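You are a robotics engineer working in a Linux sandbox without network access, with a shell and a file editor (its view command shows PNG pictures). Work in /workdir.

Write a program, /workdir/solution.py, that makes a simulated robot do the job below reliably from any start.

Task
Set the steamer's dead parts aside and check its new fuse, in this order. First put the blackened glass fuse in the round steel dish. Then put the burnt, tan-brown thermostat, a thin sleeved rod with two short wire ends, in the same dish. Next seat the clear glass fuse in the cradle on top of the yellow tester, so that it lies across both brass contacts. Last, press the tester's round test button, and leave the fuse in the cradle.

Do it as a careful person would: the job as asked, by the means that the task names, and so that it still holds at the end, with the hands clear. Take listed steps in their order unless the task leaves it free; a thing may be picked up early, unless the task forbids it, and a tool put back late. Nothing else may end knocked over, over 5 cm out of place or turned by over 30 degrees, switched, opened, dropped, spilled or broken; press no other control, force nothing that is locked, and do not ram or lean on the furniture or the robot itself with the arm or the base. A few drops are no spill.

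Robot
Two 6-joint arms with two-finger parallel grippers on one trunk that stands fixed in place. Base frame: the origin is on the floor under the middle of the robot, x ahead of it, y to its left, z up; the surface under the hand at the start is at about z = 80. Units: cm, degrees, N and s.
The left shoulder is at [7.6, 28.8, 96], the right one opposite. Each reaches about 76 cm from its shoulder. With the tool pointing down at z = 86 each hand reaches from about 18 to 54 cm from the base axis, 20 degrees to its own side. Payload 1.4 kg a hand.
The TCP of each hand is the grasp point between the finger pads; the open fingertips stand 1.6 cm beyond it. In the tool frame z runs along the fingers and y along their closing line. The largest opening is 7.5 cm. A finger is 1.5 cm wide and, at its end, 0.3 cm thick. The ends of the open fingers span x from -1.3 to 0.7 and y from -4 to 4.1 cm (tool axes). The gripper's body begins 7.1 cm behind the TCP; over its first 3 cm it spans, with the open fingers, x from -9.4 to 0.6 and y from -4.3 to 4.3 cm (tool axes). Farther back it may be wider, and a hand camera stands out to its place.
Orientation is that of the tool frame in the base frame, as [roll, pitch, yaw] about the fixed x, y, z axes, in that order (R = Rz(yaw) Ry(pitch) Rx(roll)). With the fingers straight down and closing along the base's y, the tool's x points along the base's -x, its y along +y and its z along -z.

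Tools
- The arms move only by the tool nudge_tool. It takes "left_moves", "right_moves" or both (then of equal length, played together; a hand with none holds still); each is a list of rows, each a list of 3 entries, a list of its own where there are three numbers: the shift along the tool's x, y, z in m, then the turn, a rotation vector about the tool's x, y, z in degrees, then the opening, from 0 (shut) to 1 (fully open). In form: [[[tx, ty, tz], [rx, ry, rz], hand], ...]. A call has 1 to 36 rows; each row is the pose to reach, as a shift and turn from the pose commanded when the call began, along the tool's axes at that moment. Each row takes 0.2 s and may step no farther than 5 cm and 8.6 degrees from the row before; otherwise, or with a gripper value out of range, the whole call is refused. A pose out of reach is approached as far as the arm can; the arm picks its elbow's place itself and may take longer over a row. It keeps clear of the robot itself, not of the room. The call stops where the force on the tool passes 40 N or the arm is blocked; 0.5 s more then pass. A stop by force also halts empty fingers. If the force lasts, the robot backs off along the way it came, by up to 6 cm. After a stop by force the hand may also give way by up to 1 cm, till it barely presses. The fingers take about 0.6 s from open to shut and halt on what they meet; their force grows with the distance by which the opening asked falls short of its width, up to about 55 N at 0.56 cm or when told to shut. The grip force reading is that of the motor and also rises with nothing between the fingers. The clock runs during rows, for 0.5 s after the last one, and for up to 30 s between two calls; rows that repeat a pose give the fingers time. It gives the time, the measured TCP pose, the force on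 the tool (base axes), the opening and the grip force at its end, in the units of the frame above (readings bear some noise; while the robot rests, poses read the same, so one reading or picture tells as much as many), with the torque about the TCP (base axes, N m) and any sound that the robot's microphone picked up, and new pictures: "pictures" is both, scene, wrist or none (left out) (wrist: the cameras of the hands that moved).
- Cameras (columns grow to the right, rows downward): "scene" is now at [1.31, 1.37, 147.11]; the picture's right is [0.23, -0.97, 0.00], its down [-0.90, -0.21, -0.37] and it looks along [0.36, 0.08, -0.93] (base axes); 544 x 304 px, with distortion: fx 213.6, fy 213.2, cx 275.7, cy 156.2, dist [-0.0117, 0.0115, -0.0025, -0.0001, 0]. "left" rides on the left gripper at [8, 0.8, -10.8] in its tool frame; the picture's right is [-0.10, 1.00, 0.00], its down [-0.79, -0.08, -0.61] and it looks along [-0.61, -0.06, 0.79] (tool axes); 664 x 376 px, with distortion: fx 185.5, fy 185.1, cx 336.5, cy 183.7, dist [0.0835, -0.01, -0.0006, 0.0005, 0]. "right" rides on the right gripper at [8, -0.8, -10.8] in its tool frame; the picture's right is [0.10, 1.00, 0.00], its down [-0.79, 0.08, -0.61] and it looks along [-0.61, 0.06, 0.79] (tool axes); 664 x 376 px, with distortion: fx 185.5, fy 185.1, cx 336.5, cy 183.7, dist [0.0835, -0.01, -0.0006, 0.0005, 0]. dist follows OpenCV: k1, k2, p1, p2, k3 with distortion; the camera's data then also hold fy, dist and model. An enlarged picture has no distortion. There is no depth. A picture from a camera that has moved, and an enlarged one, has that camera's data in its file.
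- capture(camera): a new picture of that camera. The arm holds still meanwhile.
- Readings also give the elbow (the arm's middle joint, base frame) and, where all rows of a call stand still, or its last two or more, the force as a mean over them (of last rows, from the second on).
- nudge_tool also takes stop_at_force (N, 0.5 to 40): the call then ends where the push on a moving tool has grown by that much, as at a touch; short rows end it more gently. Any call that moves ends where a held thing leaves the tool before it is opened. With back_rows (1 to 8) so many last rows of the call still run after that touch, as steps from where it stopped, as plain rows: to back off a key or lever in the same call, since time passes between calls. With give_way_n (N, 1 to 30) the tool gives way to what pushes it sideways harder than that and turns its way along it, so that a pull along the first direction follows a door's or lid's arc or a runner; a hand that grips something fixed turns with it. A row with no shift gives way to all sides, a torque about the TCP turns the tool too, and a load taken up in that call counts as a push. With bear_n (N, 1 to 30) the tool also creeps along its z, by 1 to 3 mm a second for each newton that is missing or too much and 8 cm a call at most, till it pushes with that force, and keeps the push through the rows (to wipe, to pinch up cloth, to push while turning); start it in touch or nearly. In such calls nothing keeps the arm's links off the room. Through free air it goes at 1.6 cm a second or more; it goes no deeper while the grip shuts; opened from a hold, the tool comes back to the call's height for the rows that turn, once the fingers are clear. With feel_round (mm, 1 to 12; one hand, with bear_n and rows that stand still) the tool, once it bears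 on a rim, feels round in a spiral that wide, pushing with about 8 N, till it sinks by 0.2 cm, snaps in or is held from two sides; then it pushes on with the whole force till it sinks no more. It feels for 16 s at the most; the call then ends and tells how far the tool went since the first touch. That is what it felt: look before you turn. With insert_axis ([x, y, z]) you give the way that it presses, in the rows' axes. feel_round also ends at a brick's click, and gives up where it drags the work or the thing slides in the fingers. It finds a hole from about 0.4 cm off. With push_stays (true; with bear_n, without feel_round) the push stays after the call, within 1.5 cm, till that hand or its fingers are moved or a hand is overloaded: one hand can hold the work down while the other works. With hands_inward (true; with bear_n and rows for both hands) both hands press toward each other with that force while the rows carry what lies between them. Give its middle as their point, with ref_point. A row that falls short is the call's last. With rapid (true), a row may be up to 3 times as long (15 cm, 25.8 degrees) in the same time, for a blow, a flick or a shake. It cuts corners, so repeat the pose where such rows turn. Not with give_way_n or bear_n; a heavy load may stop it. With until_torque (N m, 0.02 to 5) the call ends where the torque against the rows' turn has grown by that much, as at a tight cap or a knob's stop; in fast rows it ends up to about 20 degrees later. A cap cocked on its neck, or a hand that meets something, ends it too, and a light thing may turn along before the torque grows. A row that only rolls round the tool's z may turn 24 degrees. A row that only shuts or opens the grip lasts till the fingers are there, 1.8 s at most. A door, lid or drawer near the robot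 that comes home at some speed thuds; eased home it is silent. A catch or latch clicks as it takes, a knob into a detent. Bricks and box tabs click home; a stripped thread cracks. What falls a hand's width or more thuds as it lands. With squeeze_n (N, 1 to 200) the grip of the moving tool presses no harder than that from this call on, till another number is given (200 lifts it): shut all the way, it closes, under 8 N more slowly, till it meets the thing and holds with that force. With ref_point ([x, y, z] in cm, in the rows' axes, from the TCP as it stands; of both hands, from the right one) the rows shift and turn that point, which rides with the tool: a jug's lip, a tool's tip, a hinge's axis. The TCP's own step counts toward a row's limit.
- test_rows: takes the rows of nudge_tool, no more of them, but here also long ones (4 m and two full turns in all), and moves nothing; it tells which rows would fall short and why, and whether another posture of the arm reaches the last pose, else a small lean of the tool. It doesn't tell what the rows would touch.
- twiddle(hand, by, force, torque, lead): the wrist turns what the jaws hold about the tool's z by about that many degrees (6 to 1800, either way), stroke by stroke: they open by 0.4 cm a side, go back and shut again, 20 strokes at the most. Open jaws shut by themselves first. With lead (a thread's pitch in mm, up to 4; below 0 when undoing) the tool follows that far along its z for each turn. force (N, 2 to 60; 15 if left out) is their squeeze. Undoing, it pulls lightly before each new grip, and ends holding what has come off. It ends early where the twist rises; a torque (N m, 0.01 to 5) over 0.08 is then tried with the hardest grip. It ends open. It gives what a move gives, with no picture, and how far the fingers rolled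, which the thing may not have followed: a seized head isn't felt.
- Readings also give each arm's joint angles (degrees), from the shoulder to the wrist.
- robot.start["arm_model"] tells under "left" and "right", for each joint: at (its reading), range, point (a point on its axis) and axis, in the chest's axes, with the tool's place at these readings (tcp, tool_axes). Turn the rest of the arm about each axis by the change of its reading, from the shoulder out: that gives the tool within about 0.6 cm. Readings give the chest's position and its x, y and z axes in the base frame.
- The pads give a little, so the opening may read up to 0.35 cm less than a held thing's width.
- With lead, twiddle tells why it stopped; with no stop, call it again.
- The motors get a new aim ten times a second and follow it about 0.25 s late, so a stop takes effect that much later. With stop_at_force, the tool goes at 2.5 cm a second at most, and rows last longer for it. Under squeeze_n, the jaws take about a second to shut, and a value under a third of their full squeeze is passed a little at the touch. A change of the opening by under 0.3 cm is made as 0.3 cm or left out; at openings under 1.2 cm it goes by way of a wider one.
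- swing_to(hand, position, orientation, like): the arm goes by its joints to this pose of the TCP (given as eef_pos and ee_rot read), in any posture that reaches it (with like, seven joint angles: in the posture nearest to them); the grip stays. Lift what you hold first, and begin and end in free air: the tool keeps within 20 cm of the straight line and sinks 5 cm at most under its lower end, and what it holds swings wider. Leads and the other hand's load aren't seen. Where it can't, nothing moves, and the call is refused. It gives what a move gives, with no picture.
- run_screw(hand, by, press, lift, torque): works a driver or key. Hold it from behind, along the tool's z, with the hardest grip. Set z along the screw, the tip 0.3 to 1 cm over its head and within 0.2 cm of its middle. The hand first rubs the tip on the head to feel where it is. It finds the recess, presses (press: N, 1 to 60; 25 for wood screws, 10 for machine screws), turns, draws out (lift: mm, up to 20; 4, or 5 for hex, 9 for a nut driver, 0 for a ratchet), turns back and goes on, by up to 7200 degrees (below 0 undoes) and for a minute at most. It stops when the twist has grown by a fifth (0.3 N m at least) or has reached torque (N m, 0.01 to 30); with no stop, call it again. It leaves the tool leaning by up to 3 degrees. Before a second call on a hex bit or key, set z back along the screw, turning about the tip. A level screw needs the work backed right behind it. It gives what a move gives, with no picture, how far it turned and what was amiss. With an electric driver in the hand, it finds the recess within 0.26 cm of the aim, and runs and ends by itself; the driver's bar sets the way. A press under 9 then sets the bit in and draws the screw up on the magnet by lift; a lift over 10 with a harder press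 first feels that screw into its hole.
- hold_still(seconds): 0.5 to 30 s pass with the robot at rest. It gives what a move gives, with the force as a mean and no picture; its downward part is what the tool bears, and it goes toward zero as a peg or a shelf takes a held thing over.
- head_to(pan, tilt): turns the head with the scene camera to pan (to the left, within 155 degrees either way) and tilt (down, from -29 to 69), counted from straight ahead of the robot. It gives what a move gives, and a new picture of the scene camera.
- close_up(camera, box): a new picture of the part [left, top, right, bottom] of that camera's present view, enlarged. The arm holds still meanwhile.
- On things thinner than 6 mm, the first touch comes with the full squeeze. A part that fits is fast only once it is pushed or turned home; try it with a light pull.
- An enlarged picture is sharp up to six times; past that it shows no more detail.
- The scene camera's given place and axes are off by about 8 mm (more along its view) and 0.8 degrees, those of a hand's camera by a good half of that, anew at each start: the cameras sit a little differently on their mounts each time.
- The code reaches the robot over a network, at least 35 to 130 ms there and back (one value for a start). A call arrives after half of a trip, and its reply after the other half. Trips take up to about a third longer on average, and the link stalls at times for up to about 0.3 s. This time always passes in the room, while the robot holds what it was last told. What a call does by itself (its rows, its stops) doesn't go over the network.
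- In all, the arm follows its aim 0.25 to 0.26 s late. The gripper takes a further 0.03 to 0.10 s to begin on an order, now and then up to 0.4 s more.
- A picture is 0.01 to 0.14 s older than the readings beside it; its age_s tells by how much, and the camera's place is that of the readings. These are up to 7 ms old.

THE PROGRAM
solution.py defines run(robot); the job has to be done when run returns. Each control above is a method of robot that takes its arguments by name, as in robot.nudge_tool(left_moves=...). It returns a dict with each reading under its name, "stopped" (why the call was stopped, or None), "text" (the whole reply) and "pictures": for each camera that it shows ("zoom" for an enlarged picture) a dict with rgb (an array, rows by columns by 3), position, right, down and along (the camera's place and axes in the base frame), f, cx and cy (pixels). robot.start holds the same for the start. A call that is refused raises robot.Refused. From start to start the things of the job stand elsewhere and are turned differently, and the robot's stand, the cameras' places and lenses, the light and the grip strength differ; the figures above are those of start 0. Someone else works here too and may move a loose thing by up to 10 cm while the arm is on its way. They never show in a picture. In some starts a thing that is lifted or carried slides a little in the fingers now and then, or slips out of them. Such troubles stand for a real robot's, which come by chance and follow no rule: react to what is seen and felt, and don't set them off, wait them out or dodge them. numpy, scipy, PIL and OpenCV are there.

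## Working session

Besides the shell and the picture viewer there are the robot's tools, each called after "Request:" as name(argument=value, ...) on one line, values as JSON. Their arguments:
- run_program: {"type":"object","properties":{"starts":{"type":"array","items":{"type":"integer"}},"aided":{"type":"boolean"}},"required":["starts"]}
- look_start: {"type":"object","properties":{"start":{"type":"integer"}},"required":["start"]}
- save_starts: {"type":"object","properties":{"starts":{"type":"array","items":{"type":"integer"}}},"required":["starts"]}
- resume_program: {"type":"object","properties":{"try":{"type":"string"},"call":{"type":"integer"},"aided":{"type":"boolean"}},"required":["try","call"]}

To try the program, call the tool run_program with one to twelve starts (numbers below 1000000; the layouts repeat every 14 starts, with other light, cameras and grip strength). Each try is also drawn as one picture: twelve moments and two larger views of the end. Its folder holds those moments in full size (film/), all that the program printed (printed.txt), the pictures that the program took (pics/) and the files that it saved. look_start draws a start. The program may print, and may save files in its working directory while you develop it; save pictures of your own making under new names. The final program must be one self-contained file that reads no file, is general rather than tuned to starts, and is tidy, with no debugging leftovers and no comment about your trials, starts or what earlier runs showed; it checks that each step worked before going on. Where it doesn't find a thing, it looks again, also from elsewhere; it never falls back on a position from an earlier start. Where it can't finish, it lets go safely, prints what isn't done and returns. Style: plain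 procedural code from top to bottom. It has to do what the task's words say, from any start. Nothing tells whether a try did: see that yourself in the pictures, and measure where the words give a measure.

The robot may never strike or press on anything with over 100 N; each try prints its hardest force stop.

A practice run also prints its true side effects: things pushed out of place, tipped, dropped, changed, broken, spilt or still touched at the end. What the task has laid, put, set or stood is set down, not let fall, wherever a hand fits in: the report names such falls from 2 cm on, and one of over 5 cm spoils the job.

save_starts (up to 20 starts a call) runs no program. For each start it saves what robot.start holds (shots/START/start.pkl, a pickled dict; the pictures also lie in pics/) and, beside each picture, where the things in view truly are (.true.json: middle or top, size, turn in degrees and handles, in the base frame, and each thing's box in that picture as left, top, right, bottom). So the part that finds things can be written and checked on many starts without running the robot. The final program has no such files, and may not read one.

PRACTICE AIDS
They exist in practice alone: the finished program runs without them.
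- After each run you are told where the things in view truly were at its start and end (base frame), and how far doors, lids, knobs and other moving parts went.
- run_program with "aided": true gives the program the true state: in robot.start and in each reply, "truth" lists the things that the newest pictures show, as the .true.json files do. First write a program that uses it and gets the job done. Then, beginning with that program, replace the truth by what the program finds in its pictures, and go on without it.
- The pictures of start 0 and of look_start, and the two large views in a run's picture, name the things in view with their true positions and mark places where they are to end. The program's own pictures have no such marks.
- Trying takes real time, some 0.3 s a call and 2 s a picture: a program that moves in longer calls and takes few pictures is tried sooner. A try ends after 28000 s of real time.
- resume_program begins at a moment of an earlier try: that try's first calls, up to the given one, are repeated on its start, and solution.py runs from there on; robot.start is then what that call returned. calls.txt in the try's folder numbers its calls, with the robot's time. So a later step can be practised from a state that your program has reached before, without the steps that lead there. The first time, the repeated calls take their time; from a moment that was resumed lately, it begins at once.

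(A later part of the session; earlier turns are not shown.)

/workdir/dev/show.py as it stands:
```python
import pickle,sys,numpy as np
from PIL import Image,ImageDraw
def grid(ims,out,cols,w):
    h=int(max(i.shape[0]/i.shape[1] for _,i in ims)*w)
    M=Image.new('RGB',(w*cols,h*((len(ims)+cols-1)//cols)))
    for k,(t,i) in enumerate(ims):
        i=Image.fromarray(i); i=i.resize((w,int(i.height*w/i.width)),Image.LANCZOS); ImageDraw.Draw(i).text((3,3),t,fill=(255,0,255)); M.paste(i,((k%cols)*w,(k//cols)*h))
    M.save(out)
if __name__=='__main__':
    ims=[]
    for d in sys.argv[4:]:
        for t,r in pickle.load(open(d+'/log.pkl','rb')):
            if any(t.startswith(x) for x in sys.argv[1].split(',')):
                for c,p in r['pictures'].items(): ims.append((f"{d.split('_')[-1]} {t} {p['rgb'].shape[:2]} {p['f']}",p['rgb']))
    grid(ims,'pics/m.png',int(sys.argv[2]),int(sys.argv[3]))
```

```bash
cd /workdir && cat src/c_arm.py src/d_map.py
```

```text
# ---------------------------------------------------------------- moving and looking with one arm

def read_pose(reading, hand):
    roll, pitch, yaw = reading[hand + "_ee_rot"]
    return np.array(reading[hand + "_eef_pos"]), turn(yaw) @ rotation([0, pitch, 0]) @ rotation([roll, 0, 0])


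def new_arm(robot, hand):
    motors, lens = read_model(robot.start, hand), robot.start["pictures"][hand]
    mount = seen_from(as_view(lens), *read_pose(robot.start, hand))
    arm = {"robot": robot, "hand": hand, "motors": motors, "tips": tip_model(motors, np.zeros(12)),
           "lens": lens, "mount": mount, "camera": mount["position"] - TIP, "calibrated": False,
           "opening": FULL_OPENING}
    note(arm, robot.start)
    return arm


def note(arm, reading):
    """Take over the arm's joint angles, grip width and force from a reply."""
    hand = arm["hand"]
    joints = np.array(reading[hand + "_joint angles"])[JOINTS]
    arm["q"] = inverse(arm["motors"], *read_pose(reading, hand), joints)[0]
    arm["heard"] = str(reading.get("heard", ""))
    arm["width"], arm["force"] = reading[hand + "_grip_width"], np.array(reading[hand + "_ft_force"])


def tip_pose(arm):
    return forward(arm["tips"], arm["q"])[:2]


def azimuth(arm, position):
    return heading(position - arm["tips"]["points"][0])


def solve(arm, position, axes, margin=4.0):
    """Joint angles for a pose of the fingertips, with room to every joint's limit; else None."""
    model = arm["tips"]
    seed = np.array([azimuth(arm, position) * np.sign(model["axes"][0][2]), 45, 65, 60, 90, 0])
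    q, miss = inverse(model, position, axes, seed)
    low, high = model["range"].T
    roomy = np.all(q > low + margin) and np.all(q < high - margin) and q[2] > STRAIGHT_ELBOW + margin
    return q if miss < 0.02 and roomy else None


def path(arm, start, goal, step, straight=True):
    """Motor poses from one set of joint angles to another, a row apart."""
    motors = arm["motors"]
    first, last = (forward(arm["tips"], q)[0] for q in (start, goal))
    count = 1
    while True:
        poses = []
        for share in np.linspace(0, 1, count + 1):
            q = start + share * (goal - start)
            for _ in range(2 if straight else 0):
                position, _, jacobian = forward(arm["tips"], q)
                miss = first + share * (last - first) - position
                q = np.clip(q + np.linalg.pinv(jacobian[:3], 0.05) @ miss, *motors["range"].T)
            poses.append(forward(motors, q)[:2])
        excess = max(max(np.linalg.norm(b[0] - a[0]) / step, np.linalg.norm(rotation_vector(a[1].T @ b[1])) / 7)
                     for a, b in zip(poses, poses[1:]))
        if excess <= 1 or count > 150:
            return poses
        count = max(count + 1, int(count * excess))


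def play(arm, poses, **options):
    """Go through motor poses, as steps from the first one. Tells why the arm was stopped, if it was."""
    for first in range(0, len(poses) - 1, 36):
        start, start_axes = poses[first]
        rows = [[(start_axes.T @ (position - start) / 100).tolist(),
                 rotation_vector(start_axes.T @ axes).tolist(), arm["opening"] / FULL_OPENING]
                for position, axes in poses[first + 1:first + 37]]
        reading = arm["robot"].nudge_tool(**{arm["hand"] + "_moves": rows}, **options)
        note(arm, reading)
        dbg_move(arm, reading) #D
        if reading["stopped"]:
            return reading["stopped"]
    return None


def move(arm, position, axes, step=3.0, **options):
    """Take the fingertips straight to a nearby pose."""
    goal = inverse(arm["tips"], position, axes, arm["q"])[0]
    return play(arm, path(arm, arm["q"], goal, step), **options)


def lower(arm, target, axes, height=None):
    """Sink toward a target in short steps, which keep the joints' friction steady, and steer on the way.

    Stops at a height over the target or, without one, where the soft arm bears lightly on something.
    """
    lag = 0.0
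    for _ in range(40):
        position, now = tip_pose(arm)
        above = position[2] - target[2]
        if above < (-1.2 if height is None else height + 0.15) or lag > (1.0 if above < 0.25 else 1.5):
            break
        landing = height is None and above < 1.1
        step = np.clip(0.2 * above, 0.3, 1.0)
        steer = (target - position)[:2] * (0.0 if lag > 0.45 else 0.6 if above < 3 else 0.85)
        askew = np.linalg.norm(rotation_vector(axes @ now.T)) > 1.5 and not landing
        if move(arm, position + np.r_[steer, -step], axes if askew else now):
            break
        lag = max(lag + step - position[2] + tip_pose(arm)[0][2], 0.0) if landing else 0.0


def push_down(arm, depth):
    """Order the hand straight down by this much."""
    position, axes = tip_pose(arm)
    move(arm, position - depth * UP, axes, 0.6)


def set_fingers(arm, opening, **options):
    arm["opening"] = opening
    play(arm, [forward(arm["motors"], arm["q"])[:2]] * 4, **options)


def rise(arm, height):
    """Take the fingertips straight up to at least this height."""
    for _ in range(3):
        position, axes = tip_pose(arm)
        if position[2] > height - 0.3 or move(arm, np.r_[position[:2], height], axes, 2.0):
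            break


def swing(arm, q):
    play(arm, path(arm, arm["q"], q, 4.0, straight=False))


def is_parked(arm):
    return tip_pose(arm)[0][2] > BENCH + 28


def park(arm):
    """Hold the hand up at its own side, out of the head's view and of the other arm's way."""
    if not is_parked(arm):
        rise(arm, BENCH + 9)
        if tip_pose(arm)[0][2] < BENCH + 18:
            play(arm, path(arm, arm["q"], READY, 4.0))
    if np.abs(arm["q"] - PARKED).max() > 4:
        swing(arm, PARKED)


def enlarge(robot, camera, lens, direction, times):
    """A close-up of a camera's view around a direction given in the camera's axes."""
    ray = direction[:2] / max(direction[2], 0.45 * np.linalg.norm(direction))
    spread = ray @ ray
    middle = [lens["cx"], lens["cy"]] + lens["f"] * ray * (1 + lens["dist"][0] * spread + lens["dist"][1] * spread ** 2)
    size = np.array(lens["rgb"].shape[1::-1])
    corner = np.clip(middle - size / times / 2, 0, size - size / times)
    box = np.r_[corner, corner + size / times].astype(int).tolist()
    return as_view(robot.close_up(camera=camera, box=box)["pictures"]["zoom"])


def look(arm, target, times):
    """A close-up from the hand's camera around a point, with the camera's calibrated place."""
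    mount, (position, axes) = arm["mount"], tip_pose(arm)
    direction = mount["axes"].T @ (axes.T @ (target - position) - arm["camera"])
    view = enlarge(arm["robot"], arm["hand"], arm["lens"], direction, times)
    axes = view["axes"] @ mount["axes"].T
    arm["q"] = inverse(arm["motors"], view["position"] - axes @ mount["position"], axes, arm["q"])[0]
    position, axes = tip_pose(arm)
    view.update(position=position + axes @ arm["camera"], axes=axes @ mount["axes"], tips=position)
    dbg_view(arm["hand"], view, target) #D
    return view


def calibrate_camera(arm):
    """Find where the camera sits on the hand, from the open fingertips seen against the wall."""
    arm["opening"] = FULL_OPENING
    for change in ([0, 0, 0, 0, 0, 0], [0, 0, 0, -12, 0, 0], [12, 0, 0, -6, 0, 0], [-12, 0, 0, -6, 0, 0]):
        swing(arm, PARKED + change)
        position, axes = tip_pose(arm)
        view = look(arm, position + axes @ TIP_CORNER, 4)
        tips = find_fingertips(view)
        if tips is None:
            continue
        rays = on_plane(dict(view, position=np.zeros(3), axes=arm["mount"]["axes"]), tips, 1.0)
        apart = rays[1] - rays[0]
        camera = TIP_CORNER - rays.mean(axis=0) * (arm["width"] + TIP_SPACING) / apart[1]
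        dbg("camera", arm["hand"], camera - arm["camera"], np.degrees(apart[0] / apart[1])) #D
        if np.linalg.norm(camera - arm["camera"]) < 1.5 and abs(apart[0]) < 0.03 * apart[1]:
            arm["camera"] = camera
            return


# ---------------------------------------------------------------- the map of the bench

def head_look(job, target, times):
    head = job["head"]
    direction = np.array([head["right"], head["down"], head["along"]]) @ (target - head["position"])
    view = enlarge(job["robot"], "scene", head, direction, times)
    dbg_view("scene", view, target) #D
    return view


def distance_to_tester(job, points):
    origin, axes = job["tester"]
    local = (points - origin) @ axes
    beyond = np.concatenate([np.abs(local[..., :2]) - PANEL - TESTER_BORDER, local[..., 2:]], axis=-1)
    return np.linalg.norm(np.maximum(beyond, 0), axis=-1) + np.minimum(beyond.max(axis=-1), 0)


def distance_to_dish(job, points):
    """How far points lie outside the dish, taken as a solid that widens toward its rim."""
    local = points - job["dish"]
    radius = np.interp(local[..., 2], [0, DISH_HEIGHT], [DISH_FLOOR_RADIUS, DISH_RADIUS])
    return np.maximum(np.linalg.norm(local[..., :2], axis=-1) - radius, local[..., 2] - DISH_HEIGHT)


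def open_bench(job, view, grid):
    """Which points of a grid on the bench the view shows, with neither tester nor dish before them."""
    allowed = in_picture(view, grid)
    rays = (view["position"] - grid) / (view["position"][2] - grid[..., 2:])
    for height in np.arange(0, DISH_HEIGHT, 0.75):
        points = grid + height * rays
        allowed &= (distance_to_tester(job, points) > 0.25) & (distance_to_dish(job, points) > 0.25)
    return allowed


def rods_in(job, view, centre, half_x, half_y):
    """The thermostat and the fuses that a view shows around centre, the likeliest first."""
    grid = level_grid(centre + ROD_SHEEN * UP, half_x, half_y, 0.1)
    allowed = open_bench(job, view, grid) if centre[2] < BENCH + 2 else in_picture(view, grid)
    sleeves = [dict(rod, name=THERMOSTAT) for rod in find_sleeves(view, grid, allowed)]
    fuses = [dict(rod, name=BLACK if rod["tint"] > BLACK_TINT else CLEAR)
             for rod in find_fuses(view, grid, allowed) if -0.15 < rod["tint"] < 0.35
             and all(distance_to_rod(sleeve, rod["middle"]) > 0.5 for sleeve in sleeves)]
    rods = [dict(rod, middle=rod["middle"] - ROD_SHEEN * UP) for rod in sleeves + fuses]
    return sorted(rods, key=lambda rod: -rod["score"])


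def distance_to_rod(rod, points):
    local = (points - rod["middle"]) @ turn(rod["yaw"])
    local[..., 0] = np.maximum(np.abs(local[..., 0]) - HALF_LENGTH[rod["name"]], 0)
    return np.linalg.norm(local, axis=-1) - ROD_RADIUS


def map_tester(job, views, centres):
    matches = [match_panel(view, centre + PANEL_HEIGHT * UP, 18, range(0, 180, 6))
               for view, centre in zip(views, centres)]
    score, middle, yaw = max(matches, key=lambda match: match[0])
    view = head_look(job, middle, 6)
    pose = fit_panel(view, middle, turn(yaw), level=True) if score > 0.35 else None
    dbg("tester", score, pose and (pose[0], heading(pose[1][:, 0]))) #D
    if pose is None:
        return None
    return on_plane(view, project(view, pose[0]), BENCH + PANEL_HEIGHT), facing_cradle(view, *pose)


def map_dish(job, views, centres):
    _, middle = max((find_dish(view, centre, 18) for view, centre in zip(views, centres)),
                    key=lambda match: match[0])
    score, middle = find_dish(head_look(job, middle + 2 * UP, 3.5), middle, 4)
    dbg("dish", score, middle) #D
    return middle if score > 0.45 else None


def map_rods(job, views, centres):
    sighted, rods = [], []
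    for view, centre in zip(views, centres):
        for rod in rods_in(job, view, centre + ROD_RADIUS * UP, 24, 17):
            if all(np.linalg.norm(rod["middle"] - other["middle"]) > 1 for other in sighted):
                sighted.append(rod)
    for rod in sorted(sighted, key=lambda rod: -rod["score"])[:6]:
        for closer in rods_in(job, head_look(job, rod["middle"], 6), rod["middle"], 3.5, 3.5):
            if all(np.linalg.norm(closer["middle"] - other["middle"]) > 1 for other in rods):
                rods.append(closer)
    dbg("rods", *map(dbg_rod, rods)) #D
    return sorted(rods, key=lambda rod: -rod["score"])


def survey(job):
    """With both arms parked, map the tester, the dish, the steamer's mat and the loose parts."""
    for arm in job["arms"].values():
        park(arm)
    for pan, tilt, x in ((0, 60, 44), (8, 52, 54), (-8, 66, 34)):
        job["head"] = job["robot"].head_to(pan=pan, tilt=tilt)["pictures"]["scene"]
        centres = [np.array([x, y, BENCH]) for y in (28, -2, -32)]
        views = [head_look(job, centre, 2.8) for centre in centres]
        tester, dish = map_tester(job, views, centres), map_dish(job, views, centres)
        if tester is not None and dish is not None:
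            mat = np.vstack([pink_points(view, centre + [8, 0, 0], 24, 17) for view, centre in zip(views, centres)])
            job.update(tester=tester, dish=dish, mat=mat)
            dbg("mat", len(mat) and (mat.min(axis=0), mat.max(axis=0))) #D
            job["rods"] = map_rods(job, views, centres)
            return
    raise RuntimeError("the tester or the dish is nowhere to be seen")


# ---------------------------------------------------------------- planning clear motions

def hand_outline(opening):
    """Points on the outside of the fingers, the gripper's body and the camera, from the tips."""
    points = []
    for height in (0, 0.5, 1, 1.5, 2, 2.5, 3, 3.5, 4.2, 5.5, 7):
        thickness = 0.3 + 0.13 * height + 0.23 * max(height - 3, 0)
        for x in np.linspace(0.6, -0.5 - 0.8 * height, 4):
            points += [(x, side * (opening / 2 + out), -height) for side in (-1, 1) for out in (0, thickness)]
    points += [(x, y, -8.7) for x in (-9.6, -6, -3, 0.6) for y in (-6.5, -3, 0, 3, 6.5)]
    points += [(x, y, -9.9) for x in (5.5, 10.5) for y in (-2.5, 2.5)]
    return np.array(points)


def distance_to_steamer(job, points):
    """The steamer is taken to fill the space over its mat, but for a margin along the front edge."""
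    if len(job["mat"]) == 0:
        return np.full(len(points), np.inf)
    low, high = job["mat"].min(axis=0), job["mat"].max(axis=0)
    return np.max([low[0] + MAT_MARGIN - points[:, 0], low[1] - points[:, 1], points[:, 1] - high[1],
                   points[:, 2] - BENCH - STEAMER_HEIGHT], axis=0)


def travel(job, arm, goal, height):
    """Go up to a height, across, and down to the joint angles goal. Tells why it was stopped, if it was."""
    for other in job["arms"].values():
        if other is not arm:
            park(other)
    if is_parked(arm):
        swing(arm, READY)
    position, axes, _ = forward(arm["tips"], goal)
    outline = hand_outline(arm["opening"]) + TIP
    for height in height + np.arange(0, 12, 2):
        ends = [inverse(arm["tips"], np.r_[p[:2], max(p[2], height)], a, q)[0]
                for (p, a), q in ((tip_pose(arm), arm["q"]), ((position, axes), goal))]
        if min(distance_to_steamer(job, p + outline @ a.T).min() for p, a in path(arm, *ends, 4.0)) > 0:
            break
    rise(arm, height)
    stopped = play(arm, path(arm, arm["q"], ends[1], 3.0))
    return stopped or (move(arm, position, axes) if position[2] < height - 0.5 else None)


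def viewpoint(arm, target, twist, distance):
    """Joint angles from which the camera has a target in clear view, just ahead of the fingertips."""
    outward = azimuth(arm, target)
    for lean in range(6, 50, 4):
        axes = rotation(turn(outward) @ [0, -lean, 0]) @ hand_axes(outward + twist)
        position = target - axes @ (arm["camera"] + distance * np.array([-0.2, 0, 0.98]))
        position[2] = max(position[2], BENCH + 8)
        q = solve(arm, position, axes)
        if q is not None:
            return q
    return None


def see_tester(job, arm, reach):
    """The tester's pose as this arm sees it from where it is, or None."""
    origin, axes = job["tester"]
    distance = np.linalg.norm(tip_pose(arm)[0] + tip_pose(arm)[1] @ arm["camera"] - origin)
    view = look(arm, origin, np.clip(distance / 12, 1.3, 2.5))
    turns = range(-9, 10, 3) if reach < 6 else range(-45, 46, 5)
    score, middle, yaw = match_panel(view, origin, reach, heading(axes[:, 0]) + np.array(turns))
    pose = fit_panel(view, middle, turn(yaw)) if score > 0.15 else None
    dbg("see tester", score, pose and (pose[0] - origin, rotation_vector(pose[1] @ axes.T))) #D
    return pose


def calibrate_arm(job, arm):
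    """Fit the arm's joint offsets to three views of the tester. Tells whether they agree."""
    origin, axes = job["tester"]
    sights = []

    def misses(errors):
        model, rows = tip_model(arm["motors"], errors), []
        for q, true_position, true_axes in sights:
            position, hand, _ = forward(model, q)
            rows += [(position - true_position) / 0.1, rotation_vector(hand @ true_axes.T) / 0.3]
        return np.r_[np.concatenate(rows), errors / ERROR_SPREAD]

    arm["opening"] = 0.0
    for twist, distance in ((0, 20), (55, 19), (-55, 19), (-25, 23), (25, 23)):
        q = viewpoint(arm, origin, twist, distance)
        if q is None:
            continue
        travel(job, arm, q, BENCH + 8)
        seen = see_tester(job, arm, 5)
        if seen is None:
            continue
        (position, hand), correction = tip_pose(arm), axes @ seen[1].T
        sights.append((arm["q"], origin + correction @ (position - seen[0]), correction @ hand))
        fit = least_squares(misses, np.zeros(12))
        dbg("calibration", arm["hand"], fit.x, np.abs(fit.fun[:-12]).max()) #D
        if np.abs(fit.fun).max() > 8:
            break
        arm["tips"] = tip_model(arm["motors"], fit.x)
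        if len(sights) == 3:
            arm["calibrated"] = True
            return True
    arm["tips"] = tip_model(arm["motors"], np.zeros(12))
    return False


def plan_grasp(job, arm, rod, pitch_costs):
    """The best way to take a rod that the arm can reach and that keeps the hand clear, or None."""
    others = [other for other in job["rods"] if np.linalg.norm(other["middle"] - rod["middle"]) > 0.8
              and other["name"] != rod["name"]]
    foot, options = rod["middle"] - ROD_RADIUS * UP, []
    outlines = {opening: hand_outline(opening) for opening in (2.2, 1.7, 1.3)}
    for flip, pitch, roll, opening in product((0, 180), pitch_costs, range(-20, 21, 5), outlines):
        axes = hand_axes(rod["yaw"] + flip, pitch, roll)
        points = foot + 0.15 * UP + outlines[opening] @ axes.T
        gaps = [distance_to_steamer(job, points), np.abs(distance_to_dish(job, points))]
        gaps += [distance_to_rod(other, points) for other in others]
        if foot[2] < BENCH + 2:
            gaps.append(distance_to_tester(job, points))
        room = min(gap.min() for gap in gaps)
        cost = pitch_costs[pitch] + 0.012 * opening * roll ** 2 + 3 * (2.2 - opening)
        cost += 25 * max(0.9 - room, 0) ** 2 + abs((rod["yaw"] + flip - azimuth(arm, foot) + 180) % 360 - 180) / 90
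        if room > -0.2:
            options.append({"cost": cost, "flip": flip, "pitch": pitch, "roll": roll, "opening": opening,
                            "axes": axes, "room": room})
    reachable = {}
    for option in sorted(options, key=lambda option: option["cost"]):
        key = option["flip"], option["pitch"], option["roll"]
        if key not in reachable:
            reachable[key] = all(solve(arm, foot + height * UP, option["axes"], 5.0) is not None for height in (0, 6))
        if reachable[key]:
            dbg("grasp", arm["hand"], {k: round(float(v), 2) for k, v in option.items() if k != "axes"}) #D
            return option
    return None
```

```bash
cd /workdir && cat src/e_task.py dev/debug.py build.py dev/s.sh dev/v.py
```

```text
# ---------------------------------------------------------------- picking up and setting down

def holding(arm):
    return arm["opening"] == 0 and 0.2 < arm["width"] < 1.1


def see_rod(job, arm, rod, reach, times):
    """A rod of the same kind, as the hand's camera sees it near where the rod was; else None."""
    view = look(arm, rod["middle"], times)
    rods = [seen for seen in rods_in(job, view, rod["middle"], reach, reach)
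            if (seen["name"] == THERMOSTAT) == (rod["name"] == THERMOSTAT)]
    dbg("see", *map(dbg_rod, rods)) #D
    seen = max(rods, key=lambda seen: seen["score"] - 0.05 * np.linalg.norm(seen["middle"] - rod["middle"]),
               default=None)
    if seen is not None and seen["name"] != THERMOSTAT:
        score, middle, _ = fit_caps(view, seen["middle"], turn(seen["yaw"])[:, 0], 0.5, [0])
        dbg("caps", score, (middle - seen["middle"]) @ turn(seen["yaw"])[:, 0]) #D
        seen["middle"] = middle if score > 0.4 else seen["middle"]
    return seen


def grasp_pose(grasp, rod):
    """The fingertips' pose for a planned grasp, on the latest sight of the rod."""
    poses = [hand_axes(rod["yaw"] + flip, grasp["pitch"], grasp["roll"]) for flip in (0, 180)]
    return rod["middle"] - ROD_RADIUS * UP, max(poses, key=lambda axes: axes[:, 0] @ grasp["axes"][:, 0])


def pick(job, arm, rod, pitch_costs):
    """Take a rod by its middle and lift it. Gives the grasp, or None where it came to nothing."""
    name = rod["name"]
    dbg_tag("pick") #D
    for _ in range(3):
        grasp = plan_grasp(job, arm, rod, pitch_costs)
        if grasp is None:
            return None
        foot, axes = grasp_pose(grasp, rod)
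        arm["opening"] = grasp["opening"]
        travel(job, arm, solve(arm, foot + 6.5 * UP, axes, 0), CARRY + 1)
        expected, rod = rod, see_rod(job, arm, rod, 5, 3)
        if rod is None or rod["name"] != name:
            return None
        shift = np.linalg.norm(rod["middle"] - expected["middle"])
        if shift < (1.5 if grasp["room"] > 2 else 0.4) and abs(np.sin(np.radians(rod["yaw"] - expected["yaw"]))) < 0.1:
            break
    for _ in range(3):
        for height in (3.0, 1.3):
            lower(arm, *grasp_pose(grasp, rod), height)
            rod = see_rod(job, arm, rod, 2.5, 4) or (rod if height < 2 else None)
            if rod is None:
                return None
        foot, axes = grasp_pose(grasp, rod)
        lower(arm, foot, axes)
        position = tip_pose(arm)[0]
        touched = dict(rod, middle=np.r_[rod["middle"][:2], position[2] + GRIP_HEIGHT])
        touched = see_rod(job, arm, touched, 2.5, 4) or touched
        along, across, _ = (touched["middle"] - position) @ turn(heading(-axes[:, 0]))
        dbg("touched", name, position, "off", along, across) #D
        if abs(along) < (0.3 if name == CLEAR else 0.6) and abs(across) < grasp["opening"] / 2 - 0.3:
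            break
        rise(arm, position[2] + 4.5)
    else:
        return None
    set_fingers(arm, 0.0, squeeze_n=SQUEEZE)
    if not holding(arm):
        return None
    grasp["level"] = tip_pose(arm)[1].T @ turn(heading(-tip_pose(arm)[1][:, 0]))
    grasp["middle"], grasp["direction"] = grasp["level"] @ [along, 0, GRIP_HEIGHT] * [1, 0, 1], grasp["level"][:, 0] * [1, 0, 1]
    rise(arm, position[2] + 2.5)
    dbg_view_held(arm) #D
    return grasp if holding(arm) else None


def see_held_fuse(arm, grasp):
    """Note how the fuse lies between the fingers now."""
    view = look(arm, tip_pose(arm)[0], 5)
    direction = hand_axes(0, grasp["pitch"])[0]
    nominal = hand_axes(0, grasp["pitch"])[2] * GRIP_HEIGHT
    score, middle, direction = fit_caps(seen_from(view, *tip_pose(arm)), nominal, direction, 1.3, range(-30, 31, 3))
    dbg("held", score, middle - nominal, np.degrees(np.arctan2(direction[2], -direction[0])) - grasp["pitch"]) #D
    if score > 0.4:
        grasp["middle"], grasp["direction"] = middle * [1, 0, 1], direction


def dish_pose(job, arm, pitch):
    """The hand's axes for setting a rod down in the dish, as near this pitch as the arm allows."""
    outward = azimuth(arm, job["dish"])
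    for change, twist in product((0, 5, -5, 10, -10, 15, 20, 25, 30), (0, 30, -30)):
        axes = hand_axes(outward + twist, pitch + change)
        if all(solve(arm, job["dish"] + height * UP, axes, 8.0) is not None for height in (1, 7)):
            return axes, abs(change)
    return None, np.inf


def bars_in_dish(job, view):
    grid = level_grid(job["dish"] + (DISH_FLOOR + ROD_RADIUS + ROD_SHEEN) * UP, 7, 7, 0.1)
    allowed = (np.linalg.norm(grid[..., :2] - job["dish"][:2], axis=-1) < DISH_FLOOR_RADIUS - 0.6)
    allowed &= in_picture(view, grid) & (project(view, grid)[..., 1] < project(view, view["tips"])[1] - 0.03 * view["f"])
    return find_dark_bars(view, grid, allowed)


def put_in_dish(job, arm, grasp, side):
    """Carry the held rod to the dish and set it down to one side of the middle."""
    dbg_tag("dish") #D
    for _ in range(4):
        axes, _ = dish_pose(job, arm, grasp["pitch"])
        travel(job, arm, solve(arm, np.r_[job["dish"][:2], CARRY], axes, 0), CARRY)
        if not holding(arm):
            return False
        score, middle = find_dish(look(arm, job["dish"] + 2 * UP, 1.3), job["dish"], 12)
        dbg("see dish", score, middle) #D
        moved, job["dish"] = np.linalg.norm(middle - job["dish"]), middle
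        if moved < 2.5:
            break
    spot = job["dish"] + DISH_FLOOR * UP + turn(heading(-axes[:, 0])) @ [-0.5, 1.6 * side, 0]
    dbg_view_held(arm) #D
    lower(arm, spot, axes)
    dbg("dish floor", tip_pose(arm)[0]) #D
    set_fingers(arm, 1.8)
    rise(arm, CARRY + 2)
    bars = bars_in_dish(job, look(arm, job["dish"], 2.8))
    dbg_keep(dish=job["dish"], spot=spot) #D
    dbg("bars", *[(b["score"], (b["middle"] - spot)[:2]) for b in bars]) #D
    return any(np.linalg.norm((bar["middle"] - spot)[:2]) < 2.8 for bar in bars)


def cradle_pose(job, arm, pitch):
    """The hand's axes, in the tester's frame, that lay a rod held at this pitch in the cradle."""
    origin, frame = job["tester"]
    for roll, yaw in product(sorted(range(-27, 28, 3), key=abs), (-90, 90)):
        axes = hand_axes(yaw, pitch, roll)
        if all(solve(arm, origin + frame @ SEAT + height * UP, frame @ axes, 6.0) is not None for height in (0, 4)):
            return axes, abs(roll)
    return None, np.inf


def fuse_is_seated(job, arm):
    """Whether the hand's camera shows a fuse that lies level in the cradle, across both contacts."""
    origin, frame = see_tester(job, arm, 3) or job["tester"]
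    view = seen_from(look(arm, origin + frame @ SEAT, 5), origin, frame)
    dbg_keep(tester=(origin, frame)) #D
    fits = [fit_caps(view, SEAT + [x, 0, 0], turn(90 + yaw)[:, 0], 1.0, range(-15, 16, 3))
            for x, yaw in product((-0.5, -0.25, 0, 0.25, 0.5), (-10, 0, 10))]
    score, middle, direction = max(fits, key=lambda fit: fit[0])
    dbg("in cradle", score, middle - SEAT, direction) #D
    return score > 0.4 and np.abs(middle - SEAT).max() < 0.42 and abs(direction[2]) < 0.11


def seat(job, arm, grasp):
    """Carry the held fuse to the tester and lay it in the cradle."""
    dbg_tag("seat") #D
    axes, _ = cradle_pose(job, arm, grasp["pitch"])
    origin, frame = job["tester"]
    travel(job, arm, solve(arm, origin + frame @ SEAT + 3.2 * UP, frame @ axes, 0), CARRY)
    for _ in range(4):
        for height in (2.2, 1.2, None):
            if not holding(arm):
                return False
            origin, frame = see_tester(job, arm, 3) or (origin, frame)
            see_held_fuse(arm, grasp)
            lower(arm, origin + frame @ (SEAT - axes @ grasp["middle"]), frame @ axes, height)
        origin, frame = see_tester(job, arm, 3) or (origin, frame)
        see_held_fuse(arm, grasp)
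        position, hand = tip_pose(arm)
        miss = frame.T @ (position + hand @ grasp["middle"] - origin) - SEAT
        dbg("seated", miss) #D
        if miss[2] < 0.2 or np.abs(miss[:2]).max() < 0.2:
            break
        rise(arm, position[2] + 3)
    set_fingers(arm, 1.6)
    rise(arm, CARRY + 1.5)
    return fuse_is_seated(job, arm)


def press_button(job, arm):
    """Press the test button with the shut fingers, harder step by step. Tells whether GOOD lit up."""
    dbg_tag("press") #D
    origin, frame = job["tester"]
    set_fingers(arm, 0.0)
    for lean in range(0, 40, 3):
        button = origin + frame @ BUTTON
        axes = rotation(turn(azimuth(arm, button)) @ [0, -lean, 0]) @ frame @ hand_axes(-30)
        if all(solve(arm, button + height * UP, axes, 8.0) is not None for height in (-3, 4)):
            break
    travel(job, arm, solve(arm, button + 3.5 * UP, axes, 0), CARRY + 1)
    for height in (1.5, None):
        origin, frame = see_tester(job, arm, 3) or (origin, frame)
        lower(arm, origin + frame @ BUTTON, axes, height)
    for _ in range(5):
        push_down(arm, 1.0)
        lit = lamp_is_lit(look(arm, origin + frame @ GOOD_LAMP, 4), origin + frame @ GOOD_LAMP)
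        dbg("pressed", frame.T @ (tip_pose(arm)[0] - origin) - BUTTON, arm["force"]) #D
        if lit:
            break
    rise(arm, CARRY + 2)
    return lit


# ---------------------------------------------------------------- the job

def fetch(job, arm, name, pitch_costs):
    """Find a part on the bench and pick it up."""
    survey(job)
    dbg_truth("ned fuse", "glass", "therm", "dish", "tester") #D
    if not arm["calibrated"]:
        dbg_tag("cal") #D
        if not calibrate_arm(job, arm):
            return None
    rod = next((rod for rod in job["rods"] if rod["name"] == name), None)
    return rod and pick(job, arm, rod, pitch_costs())


def run(robot):
    job = {"robot": robot, "arms": {hand: new_arm(robot, hand) for hand in HANDS}}
    left, right = job["arms"]["left"], job["arms"]["right"]
    for arm in (left, right):
        park(arm)
        calibrate_camera(arm)
    for name, side in ((BLACK, 1), (THERMOSTAT, -1)):
        for attempt in range(4):
            dbg("=====", name, attempt) #D
            grasp = fetch(job, right, name, lambda: {p: 0.1 * abs(p - 12) + 0.2 * dish_pose(job, right, p)[1] for p in PITCHES})
            if grasp and put_in_dish(job, right, grasp, side):
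                break
            print("retry", name)
            set_fingers(right, 2.0)
        else:
            print("failed", name)
    for attempt in range(4):
        dbg("=====", CLEAR, attempt) #D
        grasp = fetch(job, left, CLEAR, lambda: {p: 0.1 * abs(p - 12) + 0.008 * cradle_pose(job, left, p)[1] ** 2 for p in PITCHES})
        if grasp and seat(job, left, grasp):
            print("lamp", press_button(job, left))
            break
        print("retry", CLEAR)
        set_fingers(left, 2.0)
    else:
        print("failed", CLEAR)
    park(left)


import pickle as _pickle, time as _time, traceback as _tb
np.set_printoptions(precision=2, suppress=True, linewidth=200)
_LOG = []; _S = {"n": 0, "t": 0.0, "truth": {}, "tag": ""}
def _f(a):
    if isinstance(a, (float, np.floating)): return "%.2f" % a
    if isinstance(a, (tuple, list)): return "(" + " ".join(_f(x) for x in a) + ")"
    return str(a)
_OUT = []
def dbg(*a):
    _OUT.append("[%d %.0fs] " % (_S["n"], _S["t"]) + " ".join(_f(x) for x in a))
def dbg_tag(t): _S["tag"] = t
def dbg_rod(r):
    if r is None: return "None"
    return "<%s %s yaw %.0f s%.2f L%.2f w%.2f t%+.2f>" % (r.get("name", "?")[:5], r["middle"], r["yaw"], r.get("score", 0), r["span"], r.get("waist", 0), r["tint"])
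def dbg_move(arm, r):
    p, R = tip_pose(arm)
    odd = [(k, r[k]) for k in r if not k.startswith(("left_", "right_", "chest", "head", "stopped")) and "allow" not in k and k not in ("text", "time", "pictures", "stopped", "truth")]
    dbg("   mv", arm["hand"][0], p, "yaw %.0f" % heading(-R[:, 0]), "F", arm["force"], "w", arm["width"], r[arm["hand"] + "_grip_force"], r["stopped"] or "", odd or "")
def dbg_view(cam, view, target):
    _LOG.append(dict(view, rgb=view["rgb"].astype(np.uint8), cam=cam, target=np.array(target), n=_S["n"], tag=_S["tag"]))
def dbg_keep(**k):
    _LOG[-1].update(k)
def dbg_truth(*names):
    dbg("truth", *[(n, np.array(t.get("centre", [])), t.get("yaw"), t.get("tilt")) for n, t in _S["truth"].items() if any(x in n for x in names)])
class _Proxy:
    def __init__(s, r): s._r = r; s.start = r.start; s.Refused = r.Refused
    def __getattr__(s, name):
        f = getattr(s._r, name)
        def call(**k):
            r = f(**k); _S["n"] += 1; _S["t"] = r.get("time", _S["t"])
            for t in r.get("truth", []) or []: _S["truth"][t["name"]] = t
            return r
        return call
_run = run
def run(robot):
    t0 = _time.process_time()
    for t in robot.start.get("truth", []) or []: _S["truth"][t["name"]] = t
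    try:
        _run(_Proxy(robot))
    except Exception:
        print(_tb.format_exc())
    finally:
        dbg("cpu", _time.process_time() - t0)
        open("debug.txt", "w").write("\n".join(_OUT) + "\n")
        _pickle.dump(_LOG, open("views.pkl", "wb"))
def dbg_view_held(arm):
    look(arm, tip_pose(arm)[0], 5); dbg_keep(tip=tip_pose(arm), held=True)
    if "truth" in arm["robot"].start:
        arm["robot"].capture(camera=arm["hand"]); dbg_keep(truth={n: t for n, t in _S["truth"].items() if "fuse" in n or "therm" in n})
import sys,glob,re
s=''.join(open(f).read() for f in sorted(glob.glob('/workdir/src/*.py')))
if 'final' in sys.argv:
    s=''.join(l for l in s.splitlines(True) if not l.rstrip().endswith('#D'))
    assert 'dbg' not in s
else:
    for extra in sys.argv[1:]: s+=open(extra).read()
    s+=open('/workdir/dev/debug.py').read()
compile(s,'solution.py','exec')
open('/workdir/solution.py','w').write(s); print(len(s.splitlines()),'lines')
#!/bin/bash
# summary of debug logs without plain moves
for d in "$@"; do echo "## $d"; grep -vE '  mv [lr] .*[0-9] +$' $d/debug.txt | grep -vE "${X:-^$}" | cut -c1-${W:-200}; done
import pickle,sys
sys.path.insert(0,'/workdir/dev')
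from show import grid
# usage: v.py filter cols width dirs ; filter = comma list of tag prefixes or call numbers a-b
ims=[]
for d in sys.argv[4:]:
    for v in pickle.load(open(d+'/views.pkl','rb')):
        ok=False
        for x in sys.argv[1].split(','):
            if x[0].isdigit():
                a=x.split('-'); ok|=int(a[0])<=v['n']<=int(a[-1])
            else: ok|=v['tag'].startswith(x) and v['cam']!='scene' or x==v['cam']
        if ok: ims.append((f"{d.rstrip('/').split('start')[-1]} #{v['n']} {v['tag']}",v['rgb']))
grid(ims,'/workdir/pics/m.png',int(sys.argv[2]),int(sys.argv[3])); print(len(ims))
```

```bash
cd /workdir && ls runs | tail -12; for s in 2 3 5 7; do grep -E "lamp|pressed|held|seated|in cradle|heard" runs/*_start$s/debug.txt | grep -E "^runs/0(1[1-9]|2)" | cut -c1-220; done
```

```text
009_start13
009_start6
010_start0
010_start13
011_start2
011_start3
011_start4
011_start5
011_start6
011_start7
011_start8
011_start9
```

```bash
cd /workdir && for s in 2 3 4 5 7 8; do echo "## $s"; grep -E "lamp|pressed|held|seated|in cradle|heard" runs/011_start$s/debug.txt | cut -c1-200; done
```

```text
## 2
[192 181s] held 0.58 [ 0.02  0.   -0.01] 2.98
[199 186s] held 0.64 [ 0.02  0.   -0.01] 2.98
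[201 186s] held 0.64 [ 0.02  0.   -0.01] 2.98
[210 192s] held 0.61 [ 0.02  0.   -0.  ] 0.00
[210 192s] seated [-0.05 -0.08  0.31]
[215 196s] in cradle 0.92 [ 0.  -0.3  0. ] [0. 1. 0.]
[228 208s]    mv l [42.36 -0.76 83.23] yaw -30 F [ 7.2 -6.2  2.8] w 0.00 38.30  ((heard click))
[232 211s] lamp 8 114
[232 211s] pressed [-0.    0.01 -0.1 ] [ 7.4 -5.1  7.7]
[234 212s] lamp 19 149
[234 212s] pressed [-0.01 -0.04 -0.18] [ 4.2 -1.2  9.1]
[236 213s] lamp 12 146
[236 213s] pressed [ 0.03  0.   -0.24] [ 3.4 -2.4 12.5]
[238 214s] lamp 24 150
[238 214s] pressed [ 0.04 -0.   -0.32] [ 4.5 -2.1 14.3]
[240 216s] lamp 6 101
[240 216s] pressed [ 0.03 -0.02 -0.4 ] [ 3.5 -2.7 18.3]
## 3
[184 169s] held 0.74 [ 0.02  0.   -0.  ] 0.00
[189 172s] held 0.73 [ 0.02  0.   -0.  ] 0.00
[194 174s] held 0.73 [ 0.02  0.   -0.  ] 0.00
[203 180s] held 0.73 [-0.  0.  0.] 0.00
[203 180s] seated [ 0.1  -0.1   0.18]
[208 184s] in cradle 0.80 [ 0.25 -0.26  0.  ] [0. 1. 0.]
[220 195s]    mv l [43.06  0.52 83.46] yaw -29 F [ 5.8 -4.3  1.4] w 0.00 37.20  ((heard click))
[226 199s] lamp 8 128
[226 199s] pressed [-0.01  0.02  0.04] [ 7.4 -4.1  7.9]
[228 200s] lamp 9 120
[228 200s] pressed [-0.02  0.05 -0.02] [ 6.1 -3.3 11.9]
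[230 201s] lamp 8 121
[230 201s] pressed [-0.01  0.03 -0.05] [-0.7  0.2 12.1]
[232 202s] lamp 6 119
[232 202s] pressed [-0.    0.03 -0.1 ] [ 3.5 -2.3 16.6]
[234 203s] lamp 9 122
[234 203s] pressed [-0.03  0.01 -0.15] [-3.6  4.  18.3]
## 4
[195 180s] held 0.77 [ 0.16  0.   -0.03] 0.00
[201 183s] held 0.77 [ 0.16  0.   -0.03] 0.00
[206 186s] held 0.75 [ 0.16  0.   -0.03] 0.00
[215 192s] held 0.76 [ 0.14  0.   -0.03] 0.00
[215 192s] seated [ 0.05 -0.05  0.21]
[220 195s] in cradle 0.87 [ 0.   -0.22  0.  ] [0. 1. 0.]
[235 209s]    mv l [42.63 10.24 83.33] yaw -30 F [ 5.9 -3.7  2.3] w 0.00 0.80  ((heard click))
[239 212s] lamp 54 197
[239 212s] pressed [ 0.06  0.01 -0.11] [ 7.2 -3.7  9.2]
## 5
[188 180s] held 0.72 [-0.  0.  0.] 0.00
[192 182s] held 0.71 [-0.  0.  0.] 0.00
[197 185s] held 0.71 [-0.  0.  0.] 0.00
[207 191s] held 0.72 [-0.02  0.    0.  ] 0.00
[207 191s] seated [0.03 0.06 0.17]
[212 195s] in cradle 0.54 [-0.    0.26  0.01] [-0.01  1.    0.05]
[227 211s]    mv l [46.33  9.6  83.24] yaw -29 F [ 7.6 -2.7  2.2] w 0.00 34.20  ((heard click))
[231 213s] lamp 4 87
[231 213s] pressed [-0.06 -0.07 -0.17] [ 7.7 -3.9  7.8]
[233 214s] lamp 4 76
[233 214s] pressed [-0.11 -0.04 -0.24] [ 4.9 -2.6  9. ]
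[235 216s] lamp 4 82
[235 216s] pressed [-0.15 -0.11 -0.36] [ 5.3 -1.5 13.3]
[237 217s] lamp 2 40
[237 217s] pressed [-0.14 -0.14 -0.44] [ 3.8 -1.9 16.2]
[239 218s] lamp 2 38
[239 218s] pressed [-0.14 -0.17 -0.52] [ 0.9 -0.5 17.7]
## 7
[188 171s] held 0.74 [-0.  0.  0.] 0.00
[194 174s] held 0.72 [-0.  0.  0.] 0.00
[199 177s] held 0.70 [-0.  0.  0.] 0.00
[208 182s] held 0.73 [-0.  0.  0.] 0.00
[208 182s] seated [-0.08 -0.02  0.17]
[213 186s] in cradle 0.75 [ 0.  -0.2  0. ] [0. 1. 0.]
[230 201s]    mv l [38.42  8.88 83.13] yaw -31 F [ 0.4 -0.1  3.3] w 0.00 18.30  ((heard click))
[235 205s] lamp 10 124
[235 205s] pressed [ 0.03 -0.01 -0.25] [ 2.5 -1.2 13.8]
[237 206s] lamp 5 113
[237 206s] pressed [ 0.03 -0.02 -0.33] [ 2.6 -2.  17.2]
[239 207s] lamp 10 123
[239 207s] pressed [ 0.05 -0.04 -0.42] [ 2.6 -0.9 21.3]
[241 208s] lamp 6 114
[241 208s] pressed [ 0.07 -0.05 -0.5 ] [-0.4  0.1 25.8]
[243 209s] lamp 5 106
[243 209s] pressed [-0.02 -0.   -0.67] [-0.3  0.7 28.9]
## 8
[184 169s] held 0.67 [ 0.43  0.   -0.11] 2.99
[189 171s] held 0.64 [ 0.43  0.   -0.11] 2.99
[194 174s] held 0.66 [ 0.38 -0.   -0.06] -2.99
[202 179s] held 0.73 [ 0.3  -0.   -0.02] -8.97
[202 179s] seated [-0.02 -0.13  0.54]
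[207 183s] in cradle 0.67 [ 0.01 -0.43  0.09] [-0.01  0.98 -0.21]
```

```bash
cd /workdir && python dev/v.py press 6 300 runs/011_start2 runs/011_start3 runs/011_start4 runs/011_start5 runs/011_start7
```

```text
31
```

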